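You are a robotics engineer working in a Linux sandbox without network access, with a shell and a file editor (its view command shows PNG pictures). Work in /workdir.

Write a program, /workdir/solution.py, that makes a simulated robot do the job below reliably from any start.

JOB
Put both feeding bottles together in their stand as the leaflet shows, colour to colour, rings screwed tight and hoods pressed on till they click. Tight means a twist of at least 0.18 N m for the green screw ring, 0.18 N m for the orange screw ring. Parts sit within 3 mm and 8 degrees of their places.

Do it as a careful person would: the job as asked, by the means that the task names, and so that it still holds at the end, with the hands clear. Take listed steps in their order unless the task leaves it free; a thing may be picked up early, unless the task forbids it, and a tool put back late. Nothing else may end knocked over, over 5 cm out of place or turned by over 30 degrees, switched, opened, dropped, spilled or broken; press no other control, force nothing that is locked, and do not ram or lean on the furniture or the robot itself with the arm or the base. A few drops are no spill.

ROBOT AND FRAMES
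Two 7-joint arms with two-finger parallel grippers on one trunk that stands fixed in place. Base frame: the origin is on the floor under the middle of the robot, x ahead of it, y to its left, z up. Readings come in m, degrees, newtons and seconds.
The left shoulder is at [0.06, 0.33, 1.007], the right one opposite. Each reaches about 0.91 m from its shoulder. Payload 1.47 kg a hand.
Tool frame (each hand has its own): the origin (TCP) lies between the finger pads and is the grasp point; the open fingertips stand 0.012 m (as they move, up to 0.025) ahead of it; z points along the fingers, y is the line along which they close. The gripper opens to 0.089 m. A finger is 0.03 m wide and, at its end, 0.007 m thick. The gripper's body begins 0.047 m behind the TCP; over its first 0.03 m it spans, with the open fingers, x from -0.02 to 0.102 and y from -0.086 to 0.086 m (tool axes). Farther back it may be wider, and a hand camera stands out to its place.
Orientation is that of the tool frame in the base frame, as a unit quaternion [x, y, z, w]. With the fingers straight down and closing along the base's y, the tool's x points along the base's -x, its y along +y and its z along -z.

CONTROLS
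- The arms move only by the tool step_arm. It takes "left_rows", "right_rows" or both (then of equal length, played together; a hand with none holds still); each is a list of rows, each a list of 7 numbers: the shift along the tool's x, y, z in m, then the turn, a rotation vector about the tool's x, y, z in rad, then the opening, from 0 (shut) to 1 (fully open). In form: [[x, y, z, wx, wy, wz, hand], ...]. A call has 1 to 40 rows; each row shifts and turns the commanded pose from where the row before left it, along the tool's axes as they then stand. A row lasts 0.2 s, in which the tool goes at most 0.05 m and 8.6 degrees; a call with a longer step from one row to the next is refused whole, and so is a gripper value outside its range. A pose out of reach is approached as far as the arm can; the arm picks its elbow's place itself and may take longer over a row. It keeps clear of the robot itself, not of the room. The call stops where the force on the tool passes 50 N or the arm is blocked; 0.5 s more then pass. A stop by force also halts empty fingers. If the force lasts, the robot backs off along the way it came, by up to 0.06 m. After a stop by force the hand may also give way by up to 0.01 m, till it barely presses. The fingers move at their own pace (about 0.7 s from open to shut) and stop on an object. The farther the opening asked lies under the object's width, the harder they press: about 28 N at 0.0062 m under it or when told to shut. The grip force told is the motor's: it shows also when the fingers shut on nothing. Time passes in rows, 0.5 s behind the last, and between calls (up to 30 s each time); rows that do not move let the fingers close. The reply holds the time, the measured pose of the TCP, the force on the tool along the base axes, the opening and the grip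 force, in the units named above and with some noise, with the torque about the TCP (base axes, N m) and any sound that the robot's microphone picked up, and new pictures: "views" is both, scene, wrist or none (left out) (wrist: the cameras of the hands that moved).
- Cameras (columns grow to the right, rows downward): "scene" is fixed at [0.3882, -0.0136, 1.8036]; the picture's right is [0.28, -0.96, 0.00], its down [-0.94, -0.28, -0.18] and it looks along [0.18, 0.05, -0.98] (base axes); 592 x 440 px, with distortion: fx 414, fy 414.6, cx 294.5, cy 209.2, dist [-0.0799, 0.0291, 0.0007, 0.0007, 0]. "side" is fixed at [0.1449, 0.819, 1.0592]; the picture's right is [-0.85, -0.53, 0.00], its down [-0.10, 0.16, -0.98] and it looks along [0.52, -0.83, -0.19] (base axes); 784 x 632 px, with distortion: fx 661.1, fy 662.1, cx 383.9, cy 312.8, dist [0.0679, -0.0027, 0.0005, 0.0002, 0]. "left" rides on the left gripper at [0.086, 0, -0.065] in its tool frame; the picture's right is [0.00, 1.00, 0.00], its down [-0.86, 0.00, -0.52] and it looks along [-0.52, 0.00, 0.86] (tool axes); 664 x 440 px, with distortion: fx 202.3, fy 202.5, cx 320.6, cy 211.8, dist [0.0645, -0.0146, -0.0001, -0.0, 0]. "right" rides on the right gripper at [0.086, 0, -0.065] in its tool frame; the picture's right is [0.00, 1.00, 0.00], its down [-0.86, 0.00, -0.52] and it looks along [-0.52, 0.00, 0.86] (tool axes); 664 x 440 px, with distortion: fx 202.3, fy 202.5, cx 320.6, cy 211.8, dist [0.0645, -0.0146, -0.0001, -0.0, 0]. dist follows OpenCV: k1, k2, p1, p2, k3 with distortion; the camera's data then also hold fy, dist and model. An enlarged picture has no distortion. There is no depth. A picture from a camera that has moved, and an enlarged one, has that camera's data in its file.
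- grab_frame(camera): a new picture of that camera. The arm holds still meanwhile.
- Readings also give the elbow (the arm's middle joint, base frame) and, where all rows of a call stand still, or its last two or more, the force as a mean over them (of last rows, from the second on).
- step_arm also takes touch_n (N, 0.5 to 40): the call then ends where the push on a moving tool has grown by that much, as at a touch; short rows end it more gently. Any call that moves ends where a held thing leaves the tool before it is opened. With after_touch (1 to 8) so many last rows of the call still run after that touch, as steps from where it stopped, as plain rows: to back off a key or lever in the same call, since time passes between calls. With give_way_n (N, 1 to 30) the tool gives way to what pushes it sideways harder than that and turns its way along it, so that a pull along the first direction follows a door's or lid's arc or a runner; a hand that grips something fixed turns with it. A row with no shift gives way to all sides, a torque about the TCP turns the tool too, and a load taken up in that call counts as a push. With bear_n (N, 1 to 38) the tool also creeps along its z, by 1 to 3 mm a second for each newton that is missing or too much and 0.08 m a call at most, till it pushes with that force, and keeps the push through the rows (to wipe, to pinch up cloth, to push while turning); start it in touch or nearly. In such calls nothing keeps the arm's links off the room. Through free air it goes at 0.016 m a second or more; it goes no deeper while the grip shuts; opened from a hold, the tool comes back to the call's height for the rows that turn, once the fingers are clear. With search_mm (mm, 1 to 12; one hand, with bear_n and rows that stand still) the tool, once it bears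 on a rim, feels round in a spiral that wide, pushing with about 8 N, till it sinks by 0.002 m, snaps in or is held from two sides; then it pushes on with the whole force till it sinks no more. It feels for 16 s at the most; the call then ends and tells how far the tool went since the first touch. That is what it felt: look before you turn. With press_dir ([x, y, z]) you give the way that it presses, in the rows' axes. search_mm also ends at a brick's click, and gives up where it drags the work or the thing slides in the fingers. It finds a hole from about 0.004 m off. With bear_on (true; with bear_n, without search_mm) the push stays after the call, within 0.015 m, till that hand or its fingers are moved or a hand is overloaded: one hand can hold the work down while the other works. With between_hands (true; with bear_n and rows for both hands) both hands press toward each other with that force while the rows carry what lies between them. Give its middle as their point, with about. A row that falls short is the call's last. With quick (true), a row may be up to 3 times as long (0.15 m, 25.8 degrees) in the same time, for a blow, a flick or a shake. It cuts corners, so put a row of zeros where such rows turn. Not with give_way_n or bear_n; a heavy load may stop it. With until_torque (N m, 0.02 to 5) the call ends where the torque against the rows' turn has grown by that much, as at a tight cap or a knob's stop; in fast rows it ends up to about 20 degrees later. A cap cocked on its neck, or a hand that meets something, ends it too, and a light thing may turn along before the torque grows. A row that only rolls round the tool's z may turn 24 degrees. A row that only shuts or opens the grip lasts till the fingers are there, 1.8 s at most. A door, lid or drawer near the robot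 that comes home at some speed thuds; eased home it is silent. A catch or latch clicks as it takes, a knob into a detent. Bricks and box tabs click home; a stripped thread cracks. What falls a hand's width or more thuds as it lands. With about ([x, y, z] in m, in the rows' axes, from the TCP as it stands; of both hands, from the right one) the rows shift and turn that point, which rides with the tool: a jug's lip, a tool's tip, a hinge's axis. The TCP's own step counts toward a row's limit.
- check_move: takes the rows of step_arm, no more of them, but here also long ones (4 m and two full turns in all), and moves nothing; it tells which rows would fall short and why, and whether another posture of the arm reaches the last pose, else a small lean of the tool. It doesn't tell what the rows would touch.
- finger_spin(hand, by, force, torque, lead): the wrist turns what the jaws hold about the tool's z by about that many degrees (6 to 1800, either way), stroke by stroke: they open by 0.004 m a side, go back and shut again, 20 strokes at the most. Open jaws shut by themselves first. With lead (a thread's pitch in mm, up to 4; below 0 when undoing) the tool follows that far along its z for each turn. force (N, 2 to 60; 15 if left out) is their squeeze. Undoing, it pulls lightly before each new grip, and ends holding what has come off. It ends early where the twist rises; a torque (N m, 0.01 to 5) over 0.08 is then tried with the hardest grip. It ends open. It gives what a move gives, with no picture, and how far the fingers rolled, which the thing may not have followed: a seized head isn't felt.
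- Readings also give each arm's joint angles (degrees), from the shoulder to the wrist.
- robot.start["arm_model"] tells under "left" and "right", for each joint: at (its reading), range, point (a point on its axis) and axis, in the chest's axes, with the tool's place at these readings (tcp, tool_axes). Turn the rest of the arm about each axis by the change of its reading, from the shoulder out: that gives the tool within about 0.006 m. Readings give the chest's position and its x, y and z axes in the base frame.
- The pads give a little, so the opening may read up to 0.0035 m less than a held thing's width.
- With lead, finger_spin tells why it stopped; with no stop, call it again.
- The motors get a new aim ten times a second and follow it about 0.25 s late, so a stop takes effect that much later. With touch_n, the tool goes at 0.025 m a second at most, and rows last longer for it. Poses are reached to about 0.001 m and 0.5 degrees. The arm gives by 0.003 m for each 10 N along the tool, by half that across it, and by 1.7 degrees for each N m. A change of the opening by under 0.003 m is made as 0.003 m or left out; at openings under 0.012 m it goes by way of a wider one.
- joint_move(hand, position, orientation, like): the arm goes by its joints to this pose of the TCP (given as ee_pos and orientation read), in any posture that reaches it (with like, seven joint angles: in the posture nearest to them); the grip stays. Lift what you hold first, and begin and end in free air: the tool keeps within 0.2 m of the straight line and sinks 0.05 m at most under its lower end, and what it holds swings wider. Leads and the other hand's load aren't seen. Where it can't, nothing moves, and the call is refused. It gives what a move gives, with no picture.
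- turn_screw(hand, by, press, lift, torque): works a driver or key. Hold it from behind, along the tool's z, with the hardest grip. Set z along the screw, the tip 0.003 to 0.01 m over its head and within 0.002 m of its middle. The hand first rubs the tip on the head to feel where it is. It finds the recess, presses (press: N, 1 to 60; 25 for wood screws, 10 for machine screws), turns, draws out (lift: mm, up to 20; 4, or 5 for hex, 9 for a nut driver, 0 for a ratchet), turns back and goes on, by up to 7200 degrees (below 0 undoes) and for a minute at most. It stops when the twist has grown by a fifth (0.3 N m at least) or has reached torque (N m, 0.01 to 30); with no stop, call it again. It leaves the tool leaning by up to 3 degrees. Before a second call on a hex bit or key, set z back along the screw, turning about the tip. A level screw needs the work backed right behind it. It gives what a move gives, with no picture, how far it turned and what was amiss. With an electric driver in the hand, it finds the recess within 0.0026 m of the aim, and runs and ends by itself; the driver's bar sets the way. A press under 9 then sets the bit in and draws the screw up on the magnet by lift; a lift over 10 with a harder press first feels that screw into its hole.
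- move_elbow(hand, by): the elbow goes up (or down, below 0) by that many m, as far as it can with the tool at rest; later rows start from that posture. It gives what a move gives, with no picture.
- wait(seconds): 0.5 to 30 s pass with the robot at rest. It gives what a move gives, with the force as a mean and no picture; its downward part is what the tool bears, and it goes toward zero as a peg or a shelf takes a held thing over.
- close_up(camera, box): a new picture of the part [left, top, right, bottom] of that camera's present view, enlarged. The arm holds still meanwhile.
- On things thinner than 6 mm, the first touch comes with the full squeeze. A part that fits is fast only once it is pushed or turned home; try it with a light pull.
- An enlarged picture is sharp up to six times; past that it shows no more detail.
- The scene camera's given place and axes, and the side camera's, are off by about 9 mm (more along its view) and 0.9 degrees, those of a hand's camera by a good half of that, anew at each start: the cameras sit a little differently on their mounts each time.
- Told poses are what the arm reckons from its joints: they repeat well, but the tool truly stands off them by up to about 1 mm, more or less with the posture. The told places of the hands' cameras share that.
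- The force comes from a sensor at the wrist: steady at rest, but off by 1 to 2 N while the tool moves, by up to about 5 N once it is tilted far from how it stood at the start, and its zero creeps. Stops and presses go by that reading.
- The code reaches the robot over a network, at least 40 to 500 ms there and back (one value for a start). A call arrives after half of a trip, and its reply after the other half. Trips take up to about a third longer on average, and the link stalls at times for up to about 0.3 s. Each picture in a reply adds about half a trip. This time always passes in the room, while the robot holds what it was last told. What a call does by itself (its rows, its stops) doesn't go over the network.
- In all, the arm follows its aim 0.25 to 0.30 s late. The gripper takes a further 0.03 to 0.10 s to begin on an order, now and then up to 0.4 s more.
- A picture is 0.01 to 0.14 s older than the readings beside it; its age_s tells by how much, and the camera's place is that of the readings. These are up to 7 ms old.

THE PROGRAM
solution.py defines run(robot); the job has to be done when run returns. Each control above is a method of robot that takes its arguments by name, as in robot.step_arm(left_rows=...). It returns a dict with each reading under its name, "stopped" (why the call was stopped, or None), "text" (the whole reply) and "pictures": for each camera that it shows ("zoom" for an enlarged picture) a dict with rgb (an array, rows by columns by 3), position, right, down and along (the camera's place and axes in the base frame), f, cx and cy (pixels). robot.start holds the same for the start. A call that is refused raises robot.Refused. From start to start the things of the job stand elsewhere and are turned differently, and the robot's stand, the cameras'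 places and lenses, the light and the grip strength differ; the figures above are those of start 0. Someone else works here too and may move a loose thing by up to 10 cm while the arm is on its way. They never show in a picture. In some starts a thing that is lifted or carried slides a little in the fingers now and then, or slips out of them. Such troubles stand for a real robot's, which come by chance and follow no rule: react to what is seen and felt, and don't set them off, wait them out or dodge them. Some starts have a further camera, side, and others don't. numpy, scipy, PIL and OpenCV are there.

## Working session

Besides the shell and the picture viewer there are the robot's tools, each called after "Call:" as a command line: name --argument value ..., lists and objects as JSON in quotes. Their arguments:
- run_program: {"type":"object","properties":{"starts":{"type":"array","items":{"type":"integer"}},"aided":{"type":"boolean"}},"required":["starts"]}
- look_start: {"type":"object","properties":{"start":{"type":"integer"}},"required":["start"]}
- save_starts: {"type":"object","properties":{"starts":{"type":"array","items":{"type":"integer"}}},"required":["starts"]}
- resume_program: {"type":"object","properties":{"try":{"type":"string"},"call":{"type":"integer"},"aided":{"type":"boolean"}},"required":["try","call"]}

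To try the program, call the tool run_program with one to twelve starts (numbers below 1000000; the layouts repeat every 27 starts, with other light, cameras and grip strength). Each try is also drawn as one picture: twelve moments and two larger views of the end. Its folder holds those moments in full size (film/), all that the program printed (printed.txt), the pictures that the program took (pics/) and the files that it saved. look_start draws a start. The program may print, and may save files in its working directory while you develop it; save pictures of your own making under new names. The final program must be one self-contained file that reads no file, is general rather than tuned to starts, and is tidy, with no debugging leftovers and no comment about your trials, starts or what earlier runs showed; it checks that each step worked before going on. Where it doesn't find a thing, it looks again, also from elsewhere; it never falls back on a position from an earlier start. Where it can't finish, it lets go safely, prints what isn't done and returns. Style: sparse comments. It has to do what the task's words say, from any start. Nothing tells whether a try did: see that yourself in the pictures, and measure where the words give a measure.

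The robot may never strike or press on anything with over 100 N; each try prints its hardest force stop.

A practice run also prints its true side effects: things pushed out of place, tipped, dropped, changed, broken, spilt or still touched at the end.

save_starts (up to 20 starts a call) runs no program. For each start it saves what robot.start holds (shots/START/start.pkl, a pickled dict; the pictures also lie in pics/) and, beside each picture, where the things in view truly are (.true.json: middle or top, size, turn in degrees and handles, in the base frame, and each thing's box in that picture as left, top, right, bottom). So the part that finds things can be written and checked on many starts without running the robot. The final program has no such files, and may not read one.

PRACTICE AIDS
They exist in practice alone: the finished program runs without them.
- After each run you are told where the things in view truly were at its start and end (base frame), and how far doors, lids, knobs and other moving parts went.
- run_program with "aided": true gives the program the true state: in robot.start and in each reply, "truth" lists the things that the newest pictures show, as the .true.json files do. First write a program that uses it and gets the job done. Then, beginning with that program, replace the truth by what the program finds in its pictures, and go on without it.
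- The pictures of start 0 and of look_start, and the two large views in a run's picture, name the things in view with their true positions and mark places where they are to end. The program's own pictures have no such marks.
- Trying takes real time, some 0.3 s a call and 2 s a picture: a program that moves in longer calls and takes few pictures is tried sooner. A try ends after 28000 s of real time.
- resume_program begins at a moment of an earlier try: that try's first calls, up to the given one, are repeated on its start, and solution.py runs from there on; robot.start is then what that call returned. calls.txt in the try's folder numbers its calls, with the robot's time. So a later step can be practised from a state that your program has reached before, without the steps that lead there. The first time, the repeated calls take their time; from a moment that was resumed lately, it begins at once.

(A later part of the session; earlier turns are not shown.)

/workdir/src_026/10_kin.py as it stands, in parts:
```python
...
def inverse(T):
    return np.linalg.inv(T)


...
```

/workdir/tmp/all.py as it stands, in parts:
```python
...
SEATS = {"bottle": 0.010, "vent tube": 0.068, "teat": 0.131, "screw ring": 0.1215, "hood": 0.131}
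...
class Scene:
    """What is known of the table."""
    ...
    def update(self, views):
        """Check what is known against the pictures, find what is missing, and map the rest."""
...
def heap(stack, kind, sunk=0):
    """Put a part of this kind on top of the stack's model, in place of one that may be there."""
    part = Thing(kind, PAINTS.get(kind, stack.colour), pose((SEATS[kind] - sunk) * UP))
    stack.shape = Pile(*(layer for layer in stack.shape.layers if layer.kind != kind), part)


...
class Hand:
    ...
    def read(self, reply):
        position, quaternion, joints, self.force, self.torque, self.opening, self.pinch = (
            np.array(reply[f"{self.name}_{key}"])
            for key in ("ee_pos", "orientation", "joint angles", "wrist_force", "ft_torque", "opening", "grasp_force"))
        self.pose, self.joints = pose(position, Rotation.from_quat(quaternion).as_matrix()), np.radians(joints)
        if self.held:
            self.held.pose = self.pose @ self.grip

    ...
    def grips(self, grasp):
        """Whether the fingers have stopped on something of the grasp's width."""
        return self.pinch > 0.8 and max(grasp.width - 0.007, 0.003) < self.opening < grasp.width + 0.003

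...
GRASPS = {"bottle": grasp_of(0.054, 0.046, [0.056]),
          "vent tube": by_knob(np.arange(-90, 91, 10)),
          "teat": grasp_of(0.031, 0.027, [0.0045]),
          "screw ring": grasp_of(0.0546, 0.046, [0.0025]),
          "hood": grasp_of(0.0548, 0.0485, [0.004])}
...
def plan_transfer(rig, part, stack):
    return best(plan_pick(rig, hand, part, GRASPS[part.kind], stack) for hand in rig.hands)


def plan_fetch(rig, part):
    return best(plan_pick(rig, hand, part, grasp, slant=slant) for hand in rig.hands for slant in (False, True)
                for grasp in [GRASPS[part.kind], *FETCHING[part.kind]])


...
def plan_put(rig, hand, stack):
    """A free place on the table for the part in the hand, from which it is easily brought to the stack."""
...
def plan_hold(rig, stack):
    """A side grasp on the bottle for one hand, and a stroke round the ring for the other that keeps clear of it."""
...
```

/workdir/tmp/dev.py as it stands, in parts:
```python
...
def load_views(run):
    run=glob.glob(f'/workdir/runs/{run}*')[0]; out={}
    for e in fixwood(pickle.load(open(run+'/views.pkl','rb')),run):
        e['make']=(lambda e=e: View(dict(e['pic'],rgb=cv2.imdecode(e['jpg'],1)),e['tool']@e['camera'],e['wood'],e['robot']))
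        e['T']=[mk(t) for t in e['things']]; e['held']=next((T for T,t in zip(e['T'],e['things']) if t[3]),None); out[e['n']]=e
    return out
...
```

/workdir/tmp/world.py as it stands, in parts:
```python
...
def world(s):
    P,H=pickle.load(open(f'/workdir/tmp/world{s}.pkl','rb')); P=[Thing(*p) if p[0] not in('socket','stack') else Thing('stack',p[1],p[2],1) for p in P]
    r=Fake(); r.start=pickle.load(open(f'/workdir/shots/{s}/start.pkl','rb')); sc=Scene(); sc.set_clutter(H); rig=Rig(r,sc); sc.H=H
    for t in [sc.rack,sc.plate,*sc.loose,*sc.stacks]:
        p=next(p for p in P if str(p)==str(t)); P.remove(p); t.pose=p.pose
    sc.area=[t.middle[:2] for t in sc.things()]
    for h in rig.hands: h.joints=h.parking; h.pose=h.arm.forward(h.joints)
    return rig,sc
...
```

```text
 33  . joint r  [ 680.5 -140.2 1079.5] F [-0.2 -0.1  0.1] Tz 0.00 op 88.8 0.2 dq 7 
 35  . step_ r 2 [ 680.2 -140.  1079.9] F [ 0.1  0.  -0.2] Tz -0.03 op 26.7 0.0  
 37  . step_ r 2 [ 680.2 -140.  1079.8] F [ 0.  -0.1 -0.3] Tz -0.01 op 88.8 0.1  
 39  . joint r  [ 459.8 -109.5 1059.9] F [ 0.4 -0.3 -0.5] Tz 0.00 op 88.8 0.1 dq 0 
 42  . joint r  [ 460.  -110.2 1059.8] F [ 0.1 -0.3 -0.2] Tz 0.00 op 88.8 0.1 dq 0 
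 45  . joint r  [ 630.  -109.9 1069.9] F [ 0.1 -0.3  0.1] Tz 0.00 op 88.8 0.0 dq 2 
 48  . joint r  [ 679.9 -109.4 1079.9] F [ 0.2 -0.3  0. ] Tz 0.00 op 88.8 0.1 dq 3 
 51  . joint r  [ 679.7 -370.6 1080.3] F [ 0.2 -0.1  0.1] Tz -0.02 op 88.8 0.0 dq 0 
 54  . joint r  [ 629.4 -370.3 1070.4] F [ 0.1 -0.6  0.4] Tz 0.01 op 88.8 0.0 dq 1 
 57  . joint r  [ 459.6 -370.1 1059.6] F [0.2 0.  0.1] Tz 0.00 op 88.8 0.0 dq 1 
 59  white rack [632. 246. 774.] 
 59  white plate [679.  31. 744.] err [ -1.1   0.6 -13. ] tilt 0.0/0
 59  green bottle [542.  43. 799.] err [-1.2  1.   0. ] tilt 0.0/0
 59  orange bottle [ 545. -198.  799.] err [-1.5  0.7  0. ] tilt 0.0/0
 59  blue vent tube [549. 229. 755.] err [-1.7  0.9  0.5] tilt 74.0/74
 59  blue vent tube [683. 326. 754.] err [-1.   0.5 -0. ] tilt 75.0/74
 59  tan teat [ 736. -251.  761.] err [-1.2  0.8  0. ] tilt 0.0/0
 59  tan teat [ 711. -171.  761.] err [-1.6  0.6  0. ] tilt 0.0/0
 59  green screw ring [448.  36. 751.] err [-1.3  1.1  0.5] tilt 0.0/0
 59  orange screw ring [535. -43. 751.] err [-1.2  0.3  0.5] tilt 0.0/0
 59  green hood [ 523. -317.  765.] err [-2.2  0.9 -0. ] tilt 0.0/0
 59  orange hood [500. 124. 765.] err [-1.9  0.5 -0. ] tilt 0.0/0
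 59  green stack [700.  72. 757.] err [-0.9  0.5  0. ] tilt 0.0/0
 59  orange stack [658. -10. 757.] err [-1.3  0.6  0. ] tilt 0.0/0
 59 > clear_way

start 123: the program did not end by itself; ended at 80 s after 61 calls; force stops 0; side effects: none; picture: runs/027_start123/film.png
truly, at the start (base frame, m): bottle stand middle [0.59, 0.014, 0.757], turned -55.0 degrees; green feeding bottle middle [0.528, -0.235, 0.799], turned 151.0 degrees; vent tube middle [0.637, 0.212, 0.755], turned 61.0 degrees; teat middle [0.456, -0.121, 0.761], turned -138.0 degrees; orange feeding bottle middle [0.646, -0.249, 0.799], turned -1.0 degrees; vent tube middle [0.55, -0.141, 0.754], turned 71.0 degrees; teat middle [0.468, 0.228, 0.761], turned -108.0 degrees; green screw ring middle [0.455, 0.154, 0.75], turned -170.0 degrees; green hood middle [0.366, -0.104, 0.765], turned 133.0 degrees; orange screw ring middle [0.376, -0.366, 0.75], turned 86.0 degrees; orange hood middle [0.432, 0.024, 0.765], turned 89.0 degrees; drip rack middle [0.598, 0.218, 0.774], turned -89.0 degrees; press bowl middle [0.579, -0.45, 0.773], turned -12.0 degrees; cone sieve middle [0.415, -0.47, 0.774], turned -90.0 degrees; leaflet middle [0.797, -0.012, 0.873], turned -89.0 degrees; pulp cup middle [0.415, -0.58, 0.769], turned -90.0 degrees
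truly, at the end (base frame, m): bottle stand middle [0.59, 0.014, 0.757], turned -55.0 degrees; green feeding bottle middle [0.528, -0.235, 0.799], turned 151.0 degrees; vent tube middle [0.637, 0.212, 0.755], turned 61.0 degrees; teat middle [0.456, -0.121, 0.761], turned -138.0 degrees; orange feeding bottle middle [0.646, -0.249, 0.799], turned -1.0 degrees; vent tube middle [0.55, -0.141, 0.754], turned 71.0 degrees; teat middle [0.468, 0.228, 0.761], turned -108.0 degrees; green screw ring middle [0.455, 0.154, 0.75], turned -170.0 degrees; green hood middle [0.366, -0.104, 0.765], turned 133.0 degrees; orange screw ring middle [0.376, -0.366, 0.75], turned 86.0 degrees; orange hood middle [0.432, 0.024, 0.765], turned 89.0 degrees; cone sieve middle [0.415, -0.47, 0.774], turned -90.0 degrees; press bowl middle [0.579, -0.45, 0.773], turned -12.0 degrees; pulp cup middle [0.415, -0.58, 0.769], turned -90.0 degrees; berry press foot middle [0.57, -0.695, 0.854], turned -90.0 degrees
 1079.9] F [-0.4  0.6 -0.3] Tz -0.07 op 26.6 0.0  
 10  . step_ l 2 [ 680.   140.  1079.9] F [-0.3  0.7 -0.1] Tz -0.08 op 88.9 0.1  
 12  . joint l  [ 459.6  109.8 1059.9] F [0.  0.2 0.4] Tz -0.02 op 88.9 0.2 dq 1 
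 15  . joint l  [ 459.9  110.1 1059.5] F [-0.2  0.3 -0.1] Tz -0.02 op 88.9 0.1 dq 1 
 18  . joint l  [ 630.7  109.9 1070. ] F [0.  0.1 0.2] Tz 0.00 op 88.9 0.1 dq 3 
 21  . joint l  [ 680.   110.  1080.5] F [-0.5  0.3 -0.3] Tz -0.02 op 88.9 0.0 dq 1 
 24  . joint l  [ 680.9  369.3 1079.9] F [-0.3  0.4  0. ] Tz -0.03 op 88.9 0.0 dq 1 
 27  . joint l  [ 629.9  369.5 1069.3] F [-0.5  0.4 -0.4] Tz -0.02 op 88.9 0.1 dq 1 
 30  . joint l  [ 460.1  369.8 1059.6] F [-0.3  0.1  0. ] Tz -0.01 op 88.9 0.0 dq 2 
 33  . joint l  [ 359.4  449.4 1079.5] F [-0.5  0.1 -0.1] Tz 0.00 op 88.9 0.0 dq 1 
 35  . joint r  [ 680.2 -139.5 1079.7] F [0.2 0.6 0. ] Tz 0.00 op 88.9 0.1 dq 7 
 37  . step_ r 2 [ 680.2 -140.  1080.1] F [-0.2  0.3  0.2] Tz 0.04 op 26.6 0.0  
 39  . step_ r 2 [ 680.2 -140.  1080.1] F [-0.2  0.3  0.2] Tz 0.03 op 88.6 0.2  
 41  . joint r  [ 459.7 -109.2 1060.1] F [-0.1  0.4 -0.4] Tz 0.00 op 88.6 0.0 dq 1 
 44  . joint r  [ 459.7 -109.7 1060.3] F [ 0.1  0.  -0.3] Tz 0.02 op 88.6 0.1 dq 1 
 47  . joint r  [ 630.  -110.2 1068.8] F [ 0.   0.1 -0.4] Tz 0.01 op 88.6 0.1 dq 2 
 50  . joint r  [ 680.3 -110.2 1079.5] F [-0.4 -0.2 -0.6] Tz 0.05 op 88.6 0.1 dq 2 
 53  . joint r  [ 679.9 -371.9 1080.2] F [ 0.  -0.4  0. ] Tz 0.03 op 88.6 0.1 dq 1 
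 56  . joint r  [ 630.1 -370.5 1070.3] F [ 0.5  0.7 -0.5] Tz -0.01 op 88.6 0.0 dq 1 
 59  . joint r  [ 459.8 -370.7 1059.6] F [0.  0.3 0.2] Tz 0.01 op 88.6 0.1 dq 2 
 61  white rack [598. 219. 774.] 
 61  white plate [590.  15. 744.] err [ -0.1   1.  -13. ] tilt 0.0/0
 61  green bottle [ 527. -235.  799.] err [-1.3  0.   0. ] tilt 0.0/0
 61  orange bottle [ 646. -249.  799.] err [-0.2  0.3  0. ] tilt 0.0/0
 61  blue vent tube [638. 213. 755.] err [0.5 1.1 0.3] tilt 77.9/78
 61  blue vent tube [ 549. -141.  753.] err [-0.6  0.3 -0.9] tilt 74.6/74
 61  tan teat [468. 229. 761.] err [-0.2  1.1  0. ] tilt 0.0/0
 61  tan teat [ 454. -122.  761.] err [-1.5 -0.9  0. ] tilt 0.0/0
 61  green screw ring [454. 155. 751.] err [-0.6  1.1  0.5] tilt 0.0/0
 61  green hood [ 365. -104.  765.] err [-1.  -0.3 -0. ] tilt 0.0/0
 61  orange hood [431.  24. 765.] err [-1.2  0.1 -0. ] tilt 0.0/0
 61  green stack [564.  53. 757.] err [0.5 1.3 0. ] tilt 0.0/0
 61  orange stack [616. -23. 757.] err [-0.7  0.7  0. ] tilt 0.0/0
 61 > clear_way

start 124: the program ran to its end; ended at 947 s after 598 calls; force stops 0; side effects: none; picture: runs/027_start124/film.png
truly, at the start (base frame, m): bottle stand middle [0.732, -0.179, 0.757], turned -106.0 degrees; green feeding bottle middle [0.611, -0.059, 0.799], turned 98.0 degrees; vent tube middle [0.807, -0.026, 0.755], turned 56.0 degrees; teat middle [0.567, -0.178, 0.761], turned 90.0 degrees; orange feeding bottle middle [0.545, -0.26, 0.799], turned 59.0 degrees; vent tube middle [0.819, -0.244, 0.754], turned -122.0 degrees; teat middle [0.574, -0.408, 0.761], turned -46.0 degrees; green screw ring middle [0.567, 0.037, 0.75], turned 135.0 degrees; green hood middle [0.753, -0.426, 0.765], turned -52.0 degrees; orange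 screw ring middle [0.685, -0.331, 0.75], turned -143.0 degrees; orange hood middle [0.606, 0.122, 0.765], turned -86.0 degrees; drip rack middle [0.724, 0.034, 0.774], turned -63.0 degrees; cone sieve middle [0.615, -0.57, 0.774], turned -90.0 degrees
truly, at the end (base frame, m): bottle stand middle [0.732, -0.179, 0.757], turned -106.0 degrees; green feeding bottle middle [0.745, -0.134, 0.809], turned 85.0 degrees; vent tube middle [0.72, -0.222, 0.845], turned 120.0 degrees; teat middle [0.744, -0.133, 0.892], turned 88.0 degrees; orange feeding bottle middle [0.72, -0.222, 0.809], turned 58.0 degrees; vent tube middle [0.745, -0.133, 0.845], turned -171.0 degrees; teat middle [0.719, -0.222, 0.892], turned -17.0 degrees; green screw ring middle [0.745, -0.134, 0.866], turned -54.0 degrees; green hood middle [0.745, -0.134, 0.895], turned -7.0 degrees; orange screw ring middle [0.72, -0.222, 0.866], turned 59.0 degrees; orange hood middle [0.72, -0.222, 0.895], turned -116.0 degrees; cone sieve middle [0.615, -0.57, 0.774], turned -90.0 degrees
                                                                                                                                                                                                                                                                                                                                                                                                                                                                                                                                                                                                                                                                                                                                                                                                                                                                                                                                                                                                                                                                                                                                                                                                                                                                                                                                                                                 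                                                                                                                                                                                                                                                                                                                                                                                                                                                                                                                                                                                                                                                                                                                                                                                                                                                                                                                                                                                                                                                                                                                                             
END calls 598 real 1678 cpu 102 ['135:the blue vent tube has moved']

start 125: the program ran to its end; ended at 1166 s after 627 calls; force stops 0; side effects: none; picture: runs/027_start125/film.png
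truly, at the start (base frame, m): bottle stand middle [0.619, -0.07, 0.757], turned -88.0 degrees; green feeding bottle middle [0.558, -0.37, 0.799], turned 11.0 degrees; vent tube middle [0.575, 0.117, 0.754], turned -12.0 degrees; teat middle [0.51, -0.024, 0.761], turned 18.0 degrees; orange feeding bottle middle [0.515, -0.274, 0.799], turned 53.0 degrees; vent tube middle [0.418, -0.01, 0.754], turned -114.0 degrees; teat middle [0.452, -0.135, 0.761], turned -143.0 degrees; green screw ring middle [0.434, 0.144, 0.75], turned 7.0 degrees; green hood middle [0.448, -0.376, 0.765], turned -2.0 degrees; orange screw ring middle [0.526, -0.174, 0.75], turned -177.0 degrees; orange hood middle [0.541, 0.213, 0.765], turned -168.0 degrees; press bowl middle [0.629, -0.5, 0.773], turned -12.0 degrees; cone sieve middle [0.465, -0.52, 0.774], turned -90.0 degrees; drip rack middle [0.65, 0.18, 0.774], turned -90.0 degrees; leaflet middle [0.806, -0.021, 0.873], turned -91.0 degrees; pulp cup middle [0.465, -0.63, 0.769], turned -90.0 degrees
truly, at the end (base frame, m): bottle stand middle [0.619, -0.07, 0.757], turned -88.0 degrees; green feeding bottle middle [0.617, -0.024, 0.809], turned 41.0 degrees; vent tube middle [0.621, -0.115, 0.845], turned 88.0 degrees; teat middle [0.621, -0.114, 0.892], turned 167.0 degrees; orange feeding bottle middle [0.621, -0.116, 0.809], turned 83.0 degrees; vent tube middle [0.617, -0.025, 0.845], turned -24.0 degrees; teat middle [0.617, -0.024, 0.892], turned -67.0 degrees; green screw ring middle [0.617, -0.024, 0.872], turned -8.0 degrees; green hood middle [0.448, -0.376, 0.765], turned -2.0 degrees; orange screw ring middle [0.526, -0.174, 0.75], turned -177.0 degrees; orange hood middle [0.541, 0.213, 0.765], turned -168.0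 degrees; cone sieve middle [0.465, -0.52, 0.774], turned -90.0 degrees; pulp cup middle [0.465, -0.63, 0.769], turned -90.0 degrees; press bowl middle [0.629, -0.5, 0.773], turned -12.0 degrees
                                                                                                                                                                                                                                                                                                                                                                                                                                                                                                                                                                                                                                                                                                                                                                                                                                                                                                                                                                                                                                                                                                                                                                                                                                                                                                                                                                                                                                                                                                                                                                                                                                                                                                                                                                                                                                                                                                                                                                                                                                    
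END calls 627 real 1744 cpu 427 ['202:the tan teat did not go down onto its seat', '224:the tan teat is not where it was', '327:the orange screw ring is not where it was', '373:the orange screw ring is not where it was', '418:the orange screw ring is not where it was', '459:no screw ring for the orange stack is to be seen', '499:no screw ring for the orange stack is to be seen', '546:the orange screw ring is not where it was', '585:no screw ring for the orange stack is to be seen', '625:no screw ring for the orange stack is to be seen']

start 126: the program ran to its end; ended at 982 s after 618 calls; force stops 0; side effects: none; picture: runs/027_start126/film.png
truly, at the start (base frame, m): bottle stand middle [0.649, -0.076, 0.757], turned -91.0 degrees; green feeding bottle middle [0.532, -0.229, 0.799], turned -147.0 degrees; vent tube middle [0.756, 0.017, 0.754], turned -16.0 degrees; teat middle [0.453, 0.123, 0.761], turned 86.0 degrees; orange feeding bottle middle [0.631, -0.365, 0.799], turned -112.0 degrees; vent tube middle [0.641, 0.124, 0.754], turned -131.0 degrees; teat middle [0.724, -0.267, 0.761], turned 26.0 degrees; green screw ring middle [0.549, 0.046, 0.75], turned -115.0 degrees; green hood middle [0.483, -0.339, 0.765], turned -61.0 degrees; orange screw ring middle [0.511, -0.082, 0.75], turned -67.0 degrees; orange hood middle [0.456, 0.028, 0.765], turned 134.0 degrees; cone sieve middle [0.515, -0.52, 0.774], turned -90.0 degrees; press bowl middle [0.679, -0.5, 0.773], turned -12.0 degrees; pulp cup middle [0.515, -0.63, 0.769], turned -90.0 degrees; drip rack middle [0.687, 0.191, 0.774], turned -93.0 degrees; berry press crank middle [0.524, -0.752, 0.762], turned -84.0 degrees
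truly, at the end (base frame, m): bottle stand middle [0.649, -0.076, 0.757], turned -90.0 degrees; green feeding bottle middle [0.65, -0.03, 0.809], turned -127.0 degrees; vent tube middle [0.65, -0.123, 0.845], turned 108.0 degrees; teat middle [0.651, -0.03, 0.892], turned 72.0 degrees; orange feeding bottle middle [0.65, -0.123, 0.809], turned -82.0 degrees; vent tube middle [0.651, -0.03, 0.845], turned 109.0 degrees; teat middle [0.65, -0.123, 0.892], turned 43.0 degrees; green screw ring middle [0.65, -0.03, 0.866], turned 62.0 degrees; green hood middle [0.65, -0.03, 0.895], turned 29.0 degrees; orange screw ring middle [0.65, -0.123, 0.866], turned 109.0 degrees; orange hood middle [0.65, -0.123, 0.895], turned 104.0 degrees; cone sieve middle [0.515, -0.52, 0.774], turned -90.0 degrees; pulp cup middle [0.515, -0.63, 0.769], turned -90.0 degrees; press bowl middle [0.679, -0.5, 0.773], turned -12.0 degrees
                                                                                                                                                                                                                                                                                                                                                                                                                                                                                                                                                                                                                                                                                                                                                                                                                                                                                                                                                                                                                                                                                                                                                                                                                                                                                                                                                                                                                                                                                                                             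                                                                                                                                                                                                                                                                                                                                                                                                                                                                                                                                                                                                                                                                                                                                                                                                                                                                                                                                                                                            
END calls 618 real 1729 cpu 138 ['488:the green hood does not sit right']

start 127: the program ran to its end; ended at 1110 s after 688 calls; force stops 0; side effects: none; picture: runs/027_start127/film.png
truly, at the start (base frame, m): bottle stand middle [0.694, -0.078, 0.757], turned 12.0 degrees; green feeding bottle middle [0.711, -0.212, 0.799], turned -89.0 degrees; vent tube middle [0.699, 0.236, 0.755], turned -137.0 degrees; teat middle [0.607, -0.186, 0.761], turned -87.0 degrees; orange feeding bottle middle [0.554, -0.367, 0.799], turned -62.0 degrees; vent tube middle [0.847, 0.189, 0.754], turned -128.0 degrees; teat middle [0.594, 0.061, 0.761], turned -38.0 degrees; green screw ring middle [0.675, 0.041, 0.75], turned 9.0 degrees; green hood middle [0.664, -0.342, 0.765], turned 135.0 degrees; orange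 screw ring middle [0.519, -0.238, 0.75], turned 23.0 degrees; orange hood middle [0.585, 0.192, 0.765], turned -87.0 degrees; drip rack middle [0.745, 0.188, 0.774], turned -86.0 degrees
truly, at the end (base frame, m): bottle stand middle [0.695, -0.078, 0.757], turned 12.0 degrees; green feeding bottle middle [0.651, -0.087, 0.809], turned -121.0 degrees; vent tube middle [0.651, -0.087, 0.845], turned 63.0 degrees; teat middle [0.651, -0.087, 0.892], turned -96.0 degrees; orange feeding bottle middle [0.74, -0.069, 0.809], turned -46.0 degrees; vent tube middle [0.74, -0.069, 0.845], turned -46.0 degrees; teat middle [0.741, -0.069, 0.892], turned -51.0 degrees; green screw ring middle [0.651, -0.087, 0.866], turned -179.0 degrees; green hood middle [0.651, -0.087, 0.895], turned 150.0 degrees; orange screw ring middle [0.74, -0.069, 0.866], turned -131.0 degrees; orange hood middle [0.74, -0.069, 0.895], turned -117.0 degrees; cone sieve middle [0.565, -0.52, 0.774], turned -90.0 degrees; pulp cup middle [0.565, -0.63, 0.769], turned -90.0 degrees
                                                                                                                                                                                                                                                                                                                                                                                                                                                                                                                                                                                                                                                                                                                                                                                                                                                                                                                                                                                                                                                                                                                                                                                                                                                                                                                                                                                 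                                                                                                                                                                                                                                                                                                                                                                                                                                                                                                                                                                                                                                                                                                                                                                                                                                                                                                                                                                                                                    
END calls 688 real 1909 cpu 129 ['62:no bottle for the green stack is to be seen', '309:the fingers did not close on the orange screw ring', '315:the orange screw ring is not where it was']

start 128: the program ran to its end; ended at 977 s after 497 calls; force stops 0; side effects: none; picture: runs/027_start128/film.png
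truly, at the start (base frame, m): bottle stand middle [0.754, -0.111, 0.757], turned -111.0 degrees; green feeding bottle middle [0.541, -0.153, 0.799], turned -53.0 degrees; vent tube middle [0.621, 0.193, 0.754], turned 177.0 degrees; teat middle [0.676, 0.195, 0.761], turned -180.0 degrees; orange feeding bottle middle [0.667, -0.372, 0.799], turned 21.0 degrees; vent tube middle [0.595, 0.053, 0.754], turned 132.0 degrees; teat middle [0.638, -0.142, 0.761], turned 132.0 degrees; green screw ring middle [0.532, 0.129, 0.75], turned -85.0 degrees; green hood middle [0.551, -0.43, 0.765], turned 3.0 degrees; orange screw ring middle [0.591, -0.266, 0.75], turned -125.0 degrees; orange hood middle [0.629, -0.057, 0.765], turned -65.0 degrees; cone sieve middle [0.565, -0.57, 0.774], turned -90.0 degrees; press bowl middle [0.729, -0.55, 0.773], turned -12.0 degrees
truly, at the end (base frame, m): bottle stand middle [0.754, -0.111, 0.757], turned -111.0 degrees; green feeding bottle middle [0.77, -0.068, 0.809], turned -53.0 degrees; vent tube middle [0.738, -0.154, 0.845], turned 76.0 degrees; teat middle [0.77, -0.067, 0.892], turned -164.0 degrees; orange feeding bottle middle [0.737, -0.154, 0.809], turned 39.0 degrees; vent tube middle [0.77, -0.067, 0.845], turned 74.0 degrees; teat middle [0.64, 0.071, 0.753], turned -28.0 degrees; green screw ring middle [0.532, 0.129, 0.75], turned -85.0 degrees; green hood middle [0.551, -0.43, 0.765], turned 3.0 degrees; orange screw ring middle [0.591, -0.266, 0.75], turned -125.0 degrees; orange hood middle [0.629, -0.057, 0.765], turned -65.0 degrees; cone sieve middle [0.565, -0.57, 0.774], turned -90.0 degrees; pulp cup middle [0.565, -0.68, 0.769], turned -90.0 degrees
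                                                                                                                                                                                                                                                                                                                                                                                                                                                                                                                                                                                                                                                                                                                                                                                                                                                                                                                                                                                                                                                                                                                                                                                                                                                                                                                                                                                                                                                                                                                                                                                                                                                                                                                                                                                                                                                                                                                                                                                                                                                                                                                              
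END calls 497 real 1410 cpu 263 ['176:the tan teat is not where it was', '255:the fingers did not close on the tan teat', '261:the tan teat is not where it was', '314:the tan teat is not seen in the fingers', '343:no hand can bring the tan teat to the stand', '404:no hand can bring the tan teat to the stand', '412:the tan teat is not where it was', '473:no hand can bring the tan teat to the stand', '494:no hand can bring the tan teat to the stand']

start 129: the program ran to its end; ended at 1242 s after 645 calls; force stops 0; side effects: none; picture: runs/027_start129/film.png
truly, at the start (base frame, m): bottle stand middle [0.644, 0.041, 0.757], turned -88.0 degrees; green feeding bottle middle [0.622, -0.227, 0.799], turned 58.0 degrees; vent tube middle [0.451, 0.245, 0.754], turned 130.0 degrees; teat middle [0.537, 0.092, 0.761], turned 2.0 degrees; orange feeding bottle middle [0.51, -0.097, 0.799], turned 21.0 degrees; vent tube middle [0.762, 0.116, 0.754], turned -18.0 degrees; teat middle [0.557, 0.152, 0.761], turned -14.0 degrees; green screw ring middle [0.602, 0.225, 0.75], turned 104.0 degrees; green hood middle [0.526, -0.008, 0.765], turned 157.0 degrees; orange screw ring middle [0.49, -0.2, 0.75], turned -25.0 degrees; orange hood middle [0.579, 0.345, 0.765], turned 59.0 degrees; cone sieve middle [0.515, -0.42, 0.774], turned -90.0 degrees; press bowl middle [0.679, -0.4, 0.773], turned -12.0 degrees
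truly, at the end (base frame, m): bottle stand middle [0.644, 0.042, 0.757], turned -88.0 degrees; green feeding bottle middle [0.644, 0.087, 0.809], turned 71.0 degrees; vent tube middle [0.643, 0.088, 0.845], turned 74.0 degrees; teat middle [0.647, -0.005, 0.892], turned -4.0 degrees; orange feeding bottle middle [0.647, -0.005, 0.809], turned 36.0 degrees; vent tube middle [0.646, -0.005, 0.845], turned 147.0 degrees; teat middle [0.643, 0.088, 0.892], turned -44.0 degrees; green screw ring middle [0.644, 0.087, 0.866], turned -70.0 degrees; green hood middle [0.644, 0.087, 0.895], turned 172.0 degrees; orange screw ring middle [0.647, -0.005, 0.866], turned -173.0 degrees; orange hood middle [0.647, -0.005, 0.895], turned 14.0 degrees; cone sieve middle [0.515, -0.42, 0.774], turned -90.0 degrees; pulp cup middle [0.515, -0.53, 0.769], turned -90.0 degrees; berry press crank middle [0.524, -0.652, 0.762], turned -84.0 degrees; press bowl middle [0.679, -0.4, 0.773], turned -12.0 degrees
                                                                                                                                                                                                                                                                                                                                                                                                                                                                                                                                                                                                                                                                                                                                                                                                                                                                                                                                                                                                                                                                                                                                                                                                                                                                                                                                                                                                                                                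                                                                                                                                                                                                                                                                                                                                                                                                                                                                                                                                                                                                                                                                                                                                                                                                                                                                                                                                                                                                                
END calls 645 real 2047 cpu 141 ['268:the orange screw ring is not where it was', '313:the orange screw ring is not where it was']

start 130: the program ran to its end; ended at 885 s after 529 calls; force stops 0; side effects: none; picture: runs/027_start130/film.png
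truly, at the start (base frame, m): bottle stand middle [0.548, 0.139, 0.757], turned 106.0 degrees; green feeding bottle middle [0.478, -0.106, 0.799], turned 0.0 degrees; vent tube middle [0.38, 0.354, 0.754], turned 113.0 degrees; teat middle [0.487, 0.388, 0.761], turned 15.0 degrees; orange feeding bottle middle [0.367, -0.059, 0.799], turned -95.0 degrees; vent tube middle [0.715, 0.422, 0.754], turned -98.0 degrees; teat middle [0.438, 0.07, 0.761], turned -11.0 degrees; green screw ring middle [0.379, 0.15, 0.75], turned 63.0 degrees; green hood middle [0.386, -0.147, 0.765], turned 115.0 degrees; orange screw ring middle [0.643, -0.185, 0.75], turned -173.0 degrees; orange hood middle [0.492, 0.297, 0.765], turned 33.0 degrees; drip rack middle [0.612, 0.343, 0.774], turned -103.0 degrees; leaflet middle [0.794, 0.095, 0.873], turned -90.0 degrees; cone sieve middle [0.415, -0.37, 0.774], turned -90.0 degrees; press bowl middle [0.579, -0.35, 0.773], turned -12.0 degrees
truly, at the end (base frame, m): bottle stand middle [0.549, 0.139, 0.757], turned 106.0 degrees; green feeding bottle middle [0.562, 0.095, 0.809], turned 15.0 degrees; vent tube middle [0.562, 0.095, 0.845], turned -134.0 degrees; teat middle [0.537, 0.182, 0.892], turned -16.0 degrees; orange feeding bottle middle [0.536, 0.183, 0.809], turned -67.0 degrees; vent tube middle [0.537, 0.182, 0.845], turned -19.0 degrees; teat middle [0.562, 0.095, 0.892], turned -9.0 degrees; green screw ring middle [0.562, 0.095, 0.866], turned -125.0 degrees; green hood middle [0.562, 0.095, 0.895], turned 131.0 degrees; orange screw ring middle [0.536, 0.183, 0.866], turned 43.0 degrees; orange hood middle [0.536, 0.183, 0.895], turned 34.0 degrees; cone sieve middle [0.415, -0.37, 0.774], turned -90.0 degrees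; pulp cup middle [0.415, -0.48, 0.769], turned -90.0 degrees; berry press crank middle [0.424, -0.602, 0.762], turned -84.0 degrees; press bowl middle [0.579, -0.35, 0.773], turned -12.0 degrees; berry press foot middle [0.57, -0.595, 0.854], turned -90.0 degrees
                                                                                                                                                                                                                                                                                                                                                                                                                                                                                                                                                                                                                                                                                                                                                                                                                                                                                                                                                                                                                                                                                                                                                                                                                                                                                                                                                                                                                                                                                                                                                                                                                                                                                                                                                                                                                                                                                                                                                                                                                                                                                                                                                                                                                       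                                                                                                                                                                                                                                                                                                                                       
END calls 529 real 1590 cpu 107 None

start 131: the program ran to its end; ended at 903 s after 581 calls; force stops 0; side effects: none; picture: runs/027_start131/film.png
truly, at the start (base frame, m): bottle stand middle [0.682, -0.031, 0.757], turned -179.0 degrees; green feeding bottle middle [0.641, -0.191, 0.799], turned -86.0 degrees; vent tube middle [0.481, 0.038, 0.754], turned -148.0 degrees; teat middle [0.457, -0.212, 0.761], turned -108.0 degrees; orange feeding bottle middle [0.493, -0.31, 0.799], turned -62.0 degrees; vent tube middle [0.467, 0.129, 0.754], turned -105.0 degrees; teat middle [0.532, -0.093, 0.761], turned -20.0 degrees; green screw ring middle [0.541, -0.185, 0.75], turned 49.0 degrees; green hood middle [0.724, -0.25, 0.765], turned 160.0 degrees; orange screw ring middle [0.696, 0.065, 0.75], turned 99.0 degrees; orange hood middle [0.567, 0.096, 0.765], turned -69.0 degrees; cone sieve middle [0.515, -0.52, 0.774], turned -90.0 degrees; press bowl middle [0.679, -0.5, 0.773], turned -12.0 degrees; drip rack middle [0.7, 0.18, 0.774], turned -90.0 degrees; pulp cup middle [0.515, -0.63, 0.769], turned -90.0 degrees
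truly, at the end (base frame, m): bottle stand middle [0.682, -0.03, 0.757], turned -179.0 degrees; green feeding bottle middle [0.728, -0.03, 0.809], turned -71.0 degrees; vent tube middle [0.637, -0.031, 0.845], turned -124.0 degrees; teat middle [0.637, -0.031, 0.892], turned -73.0 degrees; orange feeding bottle middle [0.636, -0.031, 0.809], turned -30.0 degrees; vent tube middle [0.727, -0.029, 0.845], turned 133.0 degrees; teat middle [0.728, -0.029, 0.892], turned -19.0 degrees; green screw ring middle [0.728, -0.03, 0.866], turned -122.0 degrees; green hood middle [0.728, -0.03, 0.895], turned -170.0 degrees; orange screw ring middle [0.636, -0.031, 0.866], turned 136.0 degrees; orange hood middle [0.636, -0.031, 0.895], turned -84.0 degrees; cone sieve middle [0.515, -0.52, 0.774], turned -90.0 degrees; pulp cup middle [0.515, -0.63, 0.769], turned -90.0 degrees; press bowl middle [0.679, -0.5, 0.773], turned -12.0 degrees
                                                                                                                                                                                                                                                                                                                                                                                                                                                                                                                                                                                                                                                                                                                                                                                                                                                                                                                                                                                                                                                                                                                                                                                                                                                                                                                                                                                                                                                                                                             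                                                                                                                                                                                                                                                                                                                                                                                                                                                                                                                                                                                                                                                                                                                                                                                                                                                                                                                                                                                                                                                 
END calls 581 real 1727 cpu 102 None
```

```bash
cd /workdir; ls runs/027_start122 runs/027_start123; tail -c 300 runs/027_start122/printed.txt; tail -3 runs/027_start122/calls.txt | cut -c1-200; free -m; nproc; cat /sys/fs/cgroup/memory.max /sys/fs/cgroup/memory.events 2>/dev/null; cat tmp/t20.py; cat tmp/world.py | head -30
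```

```text
runs/027_start122:
calls.txt
film
film.png
pics
printed.txt
solution.py

runs/027_start123:
calls.txt
film
film.png
pics
printed.txt
solution.py
 0.5] tilt 0.0/0
 59  green hood [ 523. -317.  765.] err [-2.2  0.9 -0. ] tilt 0.0/0
 59  orange hood [500. 124. 765.] err [-1.9  0.5 -0. ] tilt 0.0/0
 59  green stack [700.  72. 757.] err [-0.9  0.5  0. ] tilt 0.0/0
 59  orange stack [658. -10. 757.] err [-1.3  0.6  0. ] tilt 0.0/0
 59 > clear_way
57 63.1 s joint_move
58 64.2 s wait
59 64.3 s close_up
               total        used        free      shared  buff/cache   available
Mem:            3984         311        3713          13         167        3673
Swap:              0           0           0
2
exec(open('/workdir/tmp/world.py').read())
for s in map(int,sys.argv[1:]):
    rig,sc=world(s); t0=time.time(); out=[]
    for kind in SEATS:
        for stack in sc.stacks:
            pl,p=min([(plan_transfer(rig,p,stack),p) for p in sc.loose if p.kind==kind and p.colour==PAINTS.get(kind,stack.colour)],key=lambda c:c[0].cost)
            if pl.cost>45: out.append('%s(%.2f,%.2f):%s|F %s;'%(kind[0],*p.middle[:2],desc(pl),desc(plan_fetch(rig,p))))
            put(sc,p,stack)
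        if kind=='screw ring':
            for stack in sc.stacks:
                try: a,b,n=plan_hold(rig,stack); out+=['[H %s S %s %d]'%(desc(a),desc(b),n)]*int(a.cost+b.cost>60)
                except Trouble: out.append('[NOHOLD]')
    print(s,'%.0fs'%(time.time()-t0),' '.join(out),flush=True)
exec(open('/workdir/tmp/dev.py').read())
class Fake:
    Refused=KeyError
def world(s):
    P,H=pickle.load(open(f'/workdir/tmp/world{s}.pkl','rb')); P=[Thing(*p) if p[0] not in('socket','stack') else Thing('stack',p[1],p[2],1) for p in P]
    r=Fake(); r.start=pickle.load(open(f'/workdir/shots/{s}/start.pkl','rb')); sc=Scene(); sc.set_clutter(H); rig=Rig(r,sc); sc.H=H
    for t in [sc.rack,sc.plate,*sc.loose,*sc.stacks]:
        p=next(p for p in P if str(p)==str(t)); P.remove(p); t.pose=p.pose
    sc.area=[t.middle[:2] for t in sc.things()]
    for h in rig.hands: h.joints=h.parking; h.pose=h.arm.forward(h.joints)
    return rig,sc
def put(sc,p,stack):
    sc.loose.remove(p); stack.shape=Pile(*stack.shape.layers,p.at(pose(SEATS[p.kind]*UP)))
def desc(p):
    z=p.grip[:3,2]; return '%s%s w%.0f t%d c%.0f'%(p.hand.name[0],'S'*p.slant,p.grasp.width/MM,round(angle(z,-UP)*np.sign(p.grip[2,0]+1e-9)),p.cost) if np.isfinite(p.cost) else '-'
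COL=dict(green=(0,170,0),orange=(0,130,255),blue=(255,60,0),tan=(120,190,220),white=(150,150,150))
def topmap(sc,centre,half,px,extra=()):
    k=px/(2*half[1]); h=int(2*half[0]*k)
    r,c=np.mgrid[:h,:px]; P=np.stack([centre[0]+half[0]-r/k,centre[1]+half[1]-c/k],-1)
    H=ndimage.map_coordinates(sc.H,np.moveaxis((P-GRID[0,0,:2])/CELL,-1,0),order=0)
    im=np.dstack([255-np.clip(H*700+(H>0)*40,0,255)]*2+[255-np.clip(H*300,0,255)]).astype('u1')
    uv=lambda p: np.rint(np.c_[(centre[1]+half[1]-p[:,1])*k,(centre[0]+half[0]-p[:,0])*k]).astype(np.int32)
    for t in sc.things():
        if t.kind=='vent tube':
            for z in np.arange(0,.075,.002):
                rr=np.interp(z,(0,.044,.054,.0589,.059,.062,.0621,.075),(3.5,3.5,16,16,20.5,20.5,10,10))*MM
                a=np.linspace(0,6.3,20); cv2.fillConvexPoly(im,cv2.convexHull(uv(apply(t.pose,np.c_[rr*np.cos(a),rr*np.sin(a),0*a+z]))),COL['blue'])
        elif t.kind=='rack':
            for m,hh in zip(t.shape.middles,t.shape.halves): cv2.polylines(im,[cv2.convexHull(uv(apply(t.pose,m+hh*lattice((-1,1),(-1,1),(-1,1),0)[:,:3])))],True,(0,0,0),1)
        else: cv2.fillConvexPoly(im,cv2.convexHull(uv(apply(t.pose,t.shape.cloud))),COL[t.colour]); cv2.putText(im,{'screw ring':'r','stack':'','plate':''}.get(t.kind,t.kind[0]),(uv(t.middle[None])[0]+(-3,3)).tolist(),0,.35,(0,0,0))
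```

```bash
cd /workdir && (dmesg 2>/dev/null | tail -5); cat > tmp/t46.py <<'EOF'
# peak memory of the stages
exec(open('/workdir/tmp/world.py').read())
import tracemalloc,resource
def rss(): return resource.getrusage(resource.RUSAGE_SELF).ru_maxrss/1024
def stage(name,f):
    tracemalloc.start(); t0=time.time(); r=f(); print(name,'peak %.0f MB'%(tracemalloc.get_traced_memory()[1]/1e6),'rss %.0f'%rss(),'%.0fs'%(time.time()-t0),flush=True); tracemalloc.stop(); return r
print('base',rss())
rig,sc=world(int(sys.argv[1])); print('world',rss())
for p in sc.loose[::2]: stage('fetch '+str(p),lambda:plan_fetch(rig,p))
stage('transfer',lambda:plan_transfer(rig,sc.loose[2],sc.stacks[0]))
h=rig.hands[0]; p=sc.loose[2]; h.held,h.grasp,h.grip=p,GRASPS[p.kind],inverse(GRASPS[p.kind].grips[0,9]); stage('put',lambda:plan_put(rig,h,sc.stacks[0])); h.held=None
for k in list(SEATS)[:4]:
    for s in sc.stacks: heap(s,k)
stage('hold',lambda:plan_hold(rig,sc.stacks[0]))
E=load_views('027_start124'); S=[e for e in E.values() if not e['T'] and np.any(e['wood'])][-12:]; V=stage('views',lambda:[e['make']() for e in S]); stage('update',lambda:Scene().update(V))
EOF
python tmp/t46.py 14; sed -n 60,236p src/10_kin.py
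```

```text
base 119.40234375
world 263.27734375
fetch green bottle peak 203 MB rss 338 6s
fetch blue vent tube peak 524 MB rss 650 12s
fetch tan teat peak 71 MB rss 650 2s
fetch green screw ring peak 112 MB rss 650 3s
fetch green hood peak 236 MB rss 650 4s
transfer peak 47 MB rss 650 1s
put peak 65 MB rss 650 6s
hold peak 56 MB rss 650 2s
views peak 139 MB rss 650 0s
update peak 133 MB rss 650 36s
def along(position, axis):
    """A pose whose z lies along the given axis."""
    z = unit(np.asarray(axis, float))
    y = unit(np.cross(z, X if abs(z[2]) > 0.9 else -UP))
    return pose(position, np.column_stack([np.cross(y, z), y, z]))


def angle(a, b):
    return np.degrees(np.arccos(np.clip(np.sum(unit(a) * unit(b), -1), -1, 1)))


def tool_axes(heading, lean=0.0):
    """Fingers down, hand camera behind the heading; lean swings the fingertips toward the heading."""
    return turn(UP, heading) @ turn(Y, -np.asarray(lean, float)) @ np.diag([-1.0, 1, -1])


def between(A, B, count):
    """Poses on the straight way from A to B, without A."""
    share = np.arange(1, count + 1)[:, None] / count
    spin = Rotation.from_matrix(A[:3, :3].T @ B[:3, :3]).as_rotvec()
    return pose(A[:3, 3] + share * (B[:3, 3] - A[:3, 3]),
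                A[:3, :3] @ Rotation.from_rotvec(share * spin).as_matrix())


def line(A, B, step):
    degrees = np.degrees(Rotation.from_matrix(A[:3, :3].T @ B[:3, :3]).magnitude())
    return between(A, B, 1 + int(max(np.linalg.norm((B - A)[:3, 3]) / step, degrees / 7)))


# ---------------------------------------------------------------- the robot's body

def fingertip(width):
    """How far the fingertips stand ahead of the TCP at this opening."""
    return np.sqrt(0.055 ** 2 - (width / 2 - 0.009) ** 2) - 0.030


def lattice(xs, ys, zs, radius):
    return np.array([(x, y, z, radius) for x in xs for y in ys for z in zs])


def with_radii(centres, radii):
    return np.concatenate([centres, np.broadcast_to(radii, centres.shape[:-1])[..., None]], -1)


def carried(T, spheres):
    return with_radii(apply(T, spheres[:, :3]), spheres[:, 3])


def apart(spheres, others):
    """The least gap between each set of spheres and the others."""
    flat = spheres.reshape(-1, 4)
    gaps = (cdist(flat[:, :3], others[:, :3]) - others[:, 3]).min(1) - flat[:, 3]
    return gaps.reshape(spheres.shape[:-1]).min(-1)


TRUNK = np.vstack([lattice([0.06], (-0.33, 0.33), (0.7, 0.8, 0.9), 0.08), lattice([0], [0], (0.05, 0.35), 0.22)])


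def hand_spheres(width):
    """Rows of x, y, z, radius in the tool frame."""
    w, tip = width / 2 / MM, fingertip(width) / MM
    swing = np.arcsin((w - 9) / 55)
    knuckle = np.array([35 + 56 * np.sin(swing + 0.56), -91 + 56 * np.cos(swing + 0.56)])
    root, joint = np.array([35, -91]), np.array([w + 11, tip - 46])
    links = [a + s * (b - a) for a, b in ((root, knuckle), (joint, knuckle)) for s in (0.3, 0.6, 0.85)]
    side = np.vstack([
        lattice((-12.8, -6.4, 0, 6.4, 12.8), [w + 3.2], tip - np.array([3.2, 11, 19, 28, 37]), 3.2),
        lattice((-4.5, 4.5), [w + 10], tip - np.array([12, 20, 28, 36]), 3.6),
        lattice((-7, 7), [joint[0]], [joint[1], joint[1] - 9], 8),
        [(0, y, z, 10) for y, z in links]])
    body = np.vstack([
        lattice((-14, 0, 14), (-41, -21, 0, 21, 41), [-58], 12),
        lattice((-11, 11), (-34, 0, 34), [-78], 19),
        lattice((-9, 9), (-27, 0, 27), (-104, -130), 27),
        lattice([-47], (-10, 10), (-90, -107), 13),
        lattice([89], [0], [-73], 22),
        [(45, 0, -111, 9), (58, 0, -102, 9), (71, 0, -92, 9)]])
    return np.vstack([side, side * (1, -1, 1, 1), body]) * MM


class Arm:
    """Kinematics of one arm, for whole batches of joint angles (radians)."""

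    POSTURE = np.array([0, 0.05, 1, 0, 0.15, 0, 0.1])

    def __init__(self, start, hand):
        model = start["arm_model"][hand]
        chest = pose(start["chest position"], np.array(start["chest axes"]).T)
        self.at = np.radians(model["at"])
        self.low, self.high = np.radians(model["range"]).T
        self.points = apply(chest, np.array(model["point"]))
        self.axes = unit(np.array(model["axis"]) @ chest[:3, :3].T)
        axes = Rotation.from_matrix(np.array(model["tool_axes"]).T).as_matrix()
        self.tool = chest @ pose(model["tcp"], axes)
        self.shoulder = self.points[1]
        self.cross = np.cross(np.eye(3), self.axes[:, None])
        shoulder, upper, elbow, wrist, flange = self.points[[1, 2, 3, 4, 6]]
        forearm = self.axes[4] * np.sign(self.axes[4] @ (elbow - wrist))
        links = [(2, shoulder + s * (upper - shoulder), 0.08) for s in (0, 0.35, 0.7)]
        links += [(3, elbow, 0.085)]
        links += [(4, wrist + s * forearm, 0.066) for s in (0.07, 0.14, 0.21, 0.28)]
        links += [(4, wrist + s * self.axes[5], 0.06) for s in (-0.045, 0, 0.045)]
        links += [(4, wrist + 0.07 * forearm + s * self.axes[5], 0.06) for s in (-0.04, 0.04)]
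        links += [(5, flange - s * self.tool[:3, 2], 0.05) for s in (0.015, 0.055, 0.1)]
        self.link = np.array([link[0] for link in links])
        self.centres = np.array([link[1] for link in links])
        self.radii = np.array([link[2] for link in links])

    def frames(self, q):
        d = (q - self.at)[..., None, None]
        R = np.eye(3) + np.sin(d) * self.cross + (1 - np.cos(d)) * (self.cross @ self.cross)
        F = pose(self.points - (R @ self.points[..., None])[..., 0], R)
        for j in range(1, 7):
            F[..., j, :, :] = F[..., j - 1, :, :] @ F[..., j, :, :]
        return F

    def forward(self, q):
        return self.frames(q)[..., 6, :, :] @ self.tool

    def spheres(self, q):
        F = self.frames(q)[..., self.link, :, :]
        return with_radii((F[..., :3, :3] @ self.centres[..., None])[..., 0] + F[..., :3, 3], self.radii)

    def stretch(self, tools):
        """How far the wrist is from the shoulder with the tool in these poses, at the least."""
        return np.linalg.norm(tools[..., :3, 3] - 0.247 * tools[..., :3, 2] - self.shoulder, axis=-1) - 0.076

    def slack(self, q):
        """Degrees left to the nearest joint limit."""
        return np.degrees(np.minimum(q - self.low, self.high - q).min(-1))

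    def solve(self, goals, q, rounds=30, posture=True):
        """Joint angles for each goal, starting from q, and whether they reach it."""
        q = np.array(np.broadcast_to(q, (len(goals), 7)))
        for k in range(rounds + 1):
            F = self.frames(q)
            T = F[:, 6] @ self.tool
            spin = Rotation.from_matrix(goals[:, :3, :3] @ np.swapaxes(T[:, :3, :3], 1, 2)).as_rotvec()
            miss = np.hstack([goals[:, :3, 3] - T[:, :3, 3], 0.25 * spin])
            if k == rounds:
                return q, np.linalg.norm(miss, axis=1) < 0.7 * MM
            axes = (F[..., :3, :3] @ self.axes[..., None])[..., 0]
            points = (F[..., :3, :3] @ self.points[..., None])[..., 0] + F[..., :3, 3]
            Jt = np.concatenate([np.cross(axes, T[:, None, :3, 3] - points), 0.25 * axes], 2)
            J = np.swapaxes(Jt, 1, 2)
            wish = np.zeros_like(q)
            if posture and k < rounds - 6:
                wish = np.clip(q, self.low + 0.5, self.high - 0.5) - q - 0.3 * self.POSTURE * q
            damping = 1e-5 + 0.05 * np.sum(miss ** 2, 1)
            rest = miss[..., None] - J @ wish[..., None]
            step = wish + (Jt @ np.linalg.solve(J @ Jt + damping[:, None, None] * np.eye(6), rest))[..., 0]
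            step /= np.maximum(1, np.abs(step).max(1, keepdims=True) / 0.5)
            q = q + step
            if posture and k < rounds // 2:
                q[:, 6] = (q[:, 6] + np.pi) % (2 * np.pi) - np.pi
            q = np.clip(q, self.low, self.high)

    def postures(self, goals, wrists=(0,)):
        """Elbow-up solutions for the goals, one set for each seed of the forearm's roll."""
        out = goals[:, :3, 3] - 0.2 * goals[:, :3, 2] - self.shoulder
        found = []
        for wrist in wrists:
            q = np.tile(np.radians([0, 15, 0, 100, wrist, 60, 0]), (len(goals), 1))
            q[:, 0] = np.arctan2(out[:, 1], out[:, 0]) * self.axes[0, 2]
            x = self.forward(q)[:, :3, :2]
            roll = np.arctan2(*np.einsum("nij,ni->jn", x, goals[:, :3, 0])[::-1])
            q[:, 6] = roll * (self.axes[6] @ self.tool[:3, 2])
            found.append(self.solve(goals, q))
        return np.concatenate([f[0] for f in found]), np.concatenate([f[1] for f in found])

    def follow(self, q, goals):
        """The joint path along which the arm itself would track the goals (steps, batch, 4, 4)."""
        path, good = [], np.ones(len(q), bool)
        for goal in goals:
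            q, reached = self.solve(goal, q, 4, posture=False)
            good &= reached & (self.slack(q) > 3)
            path.append(q)
```

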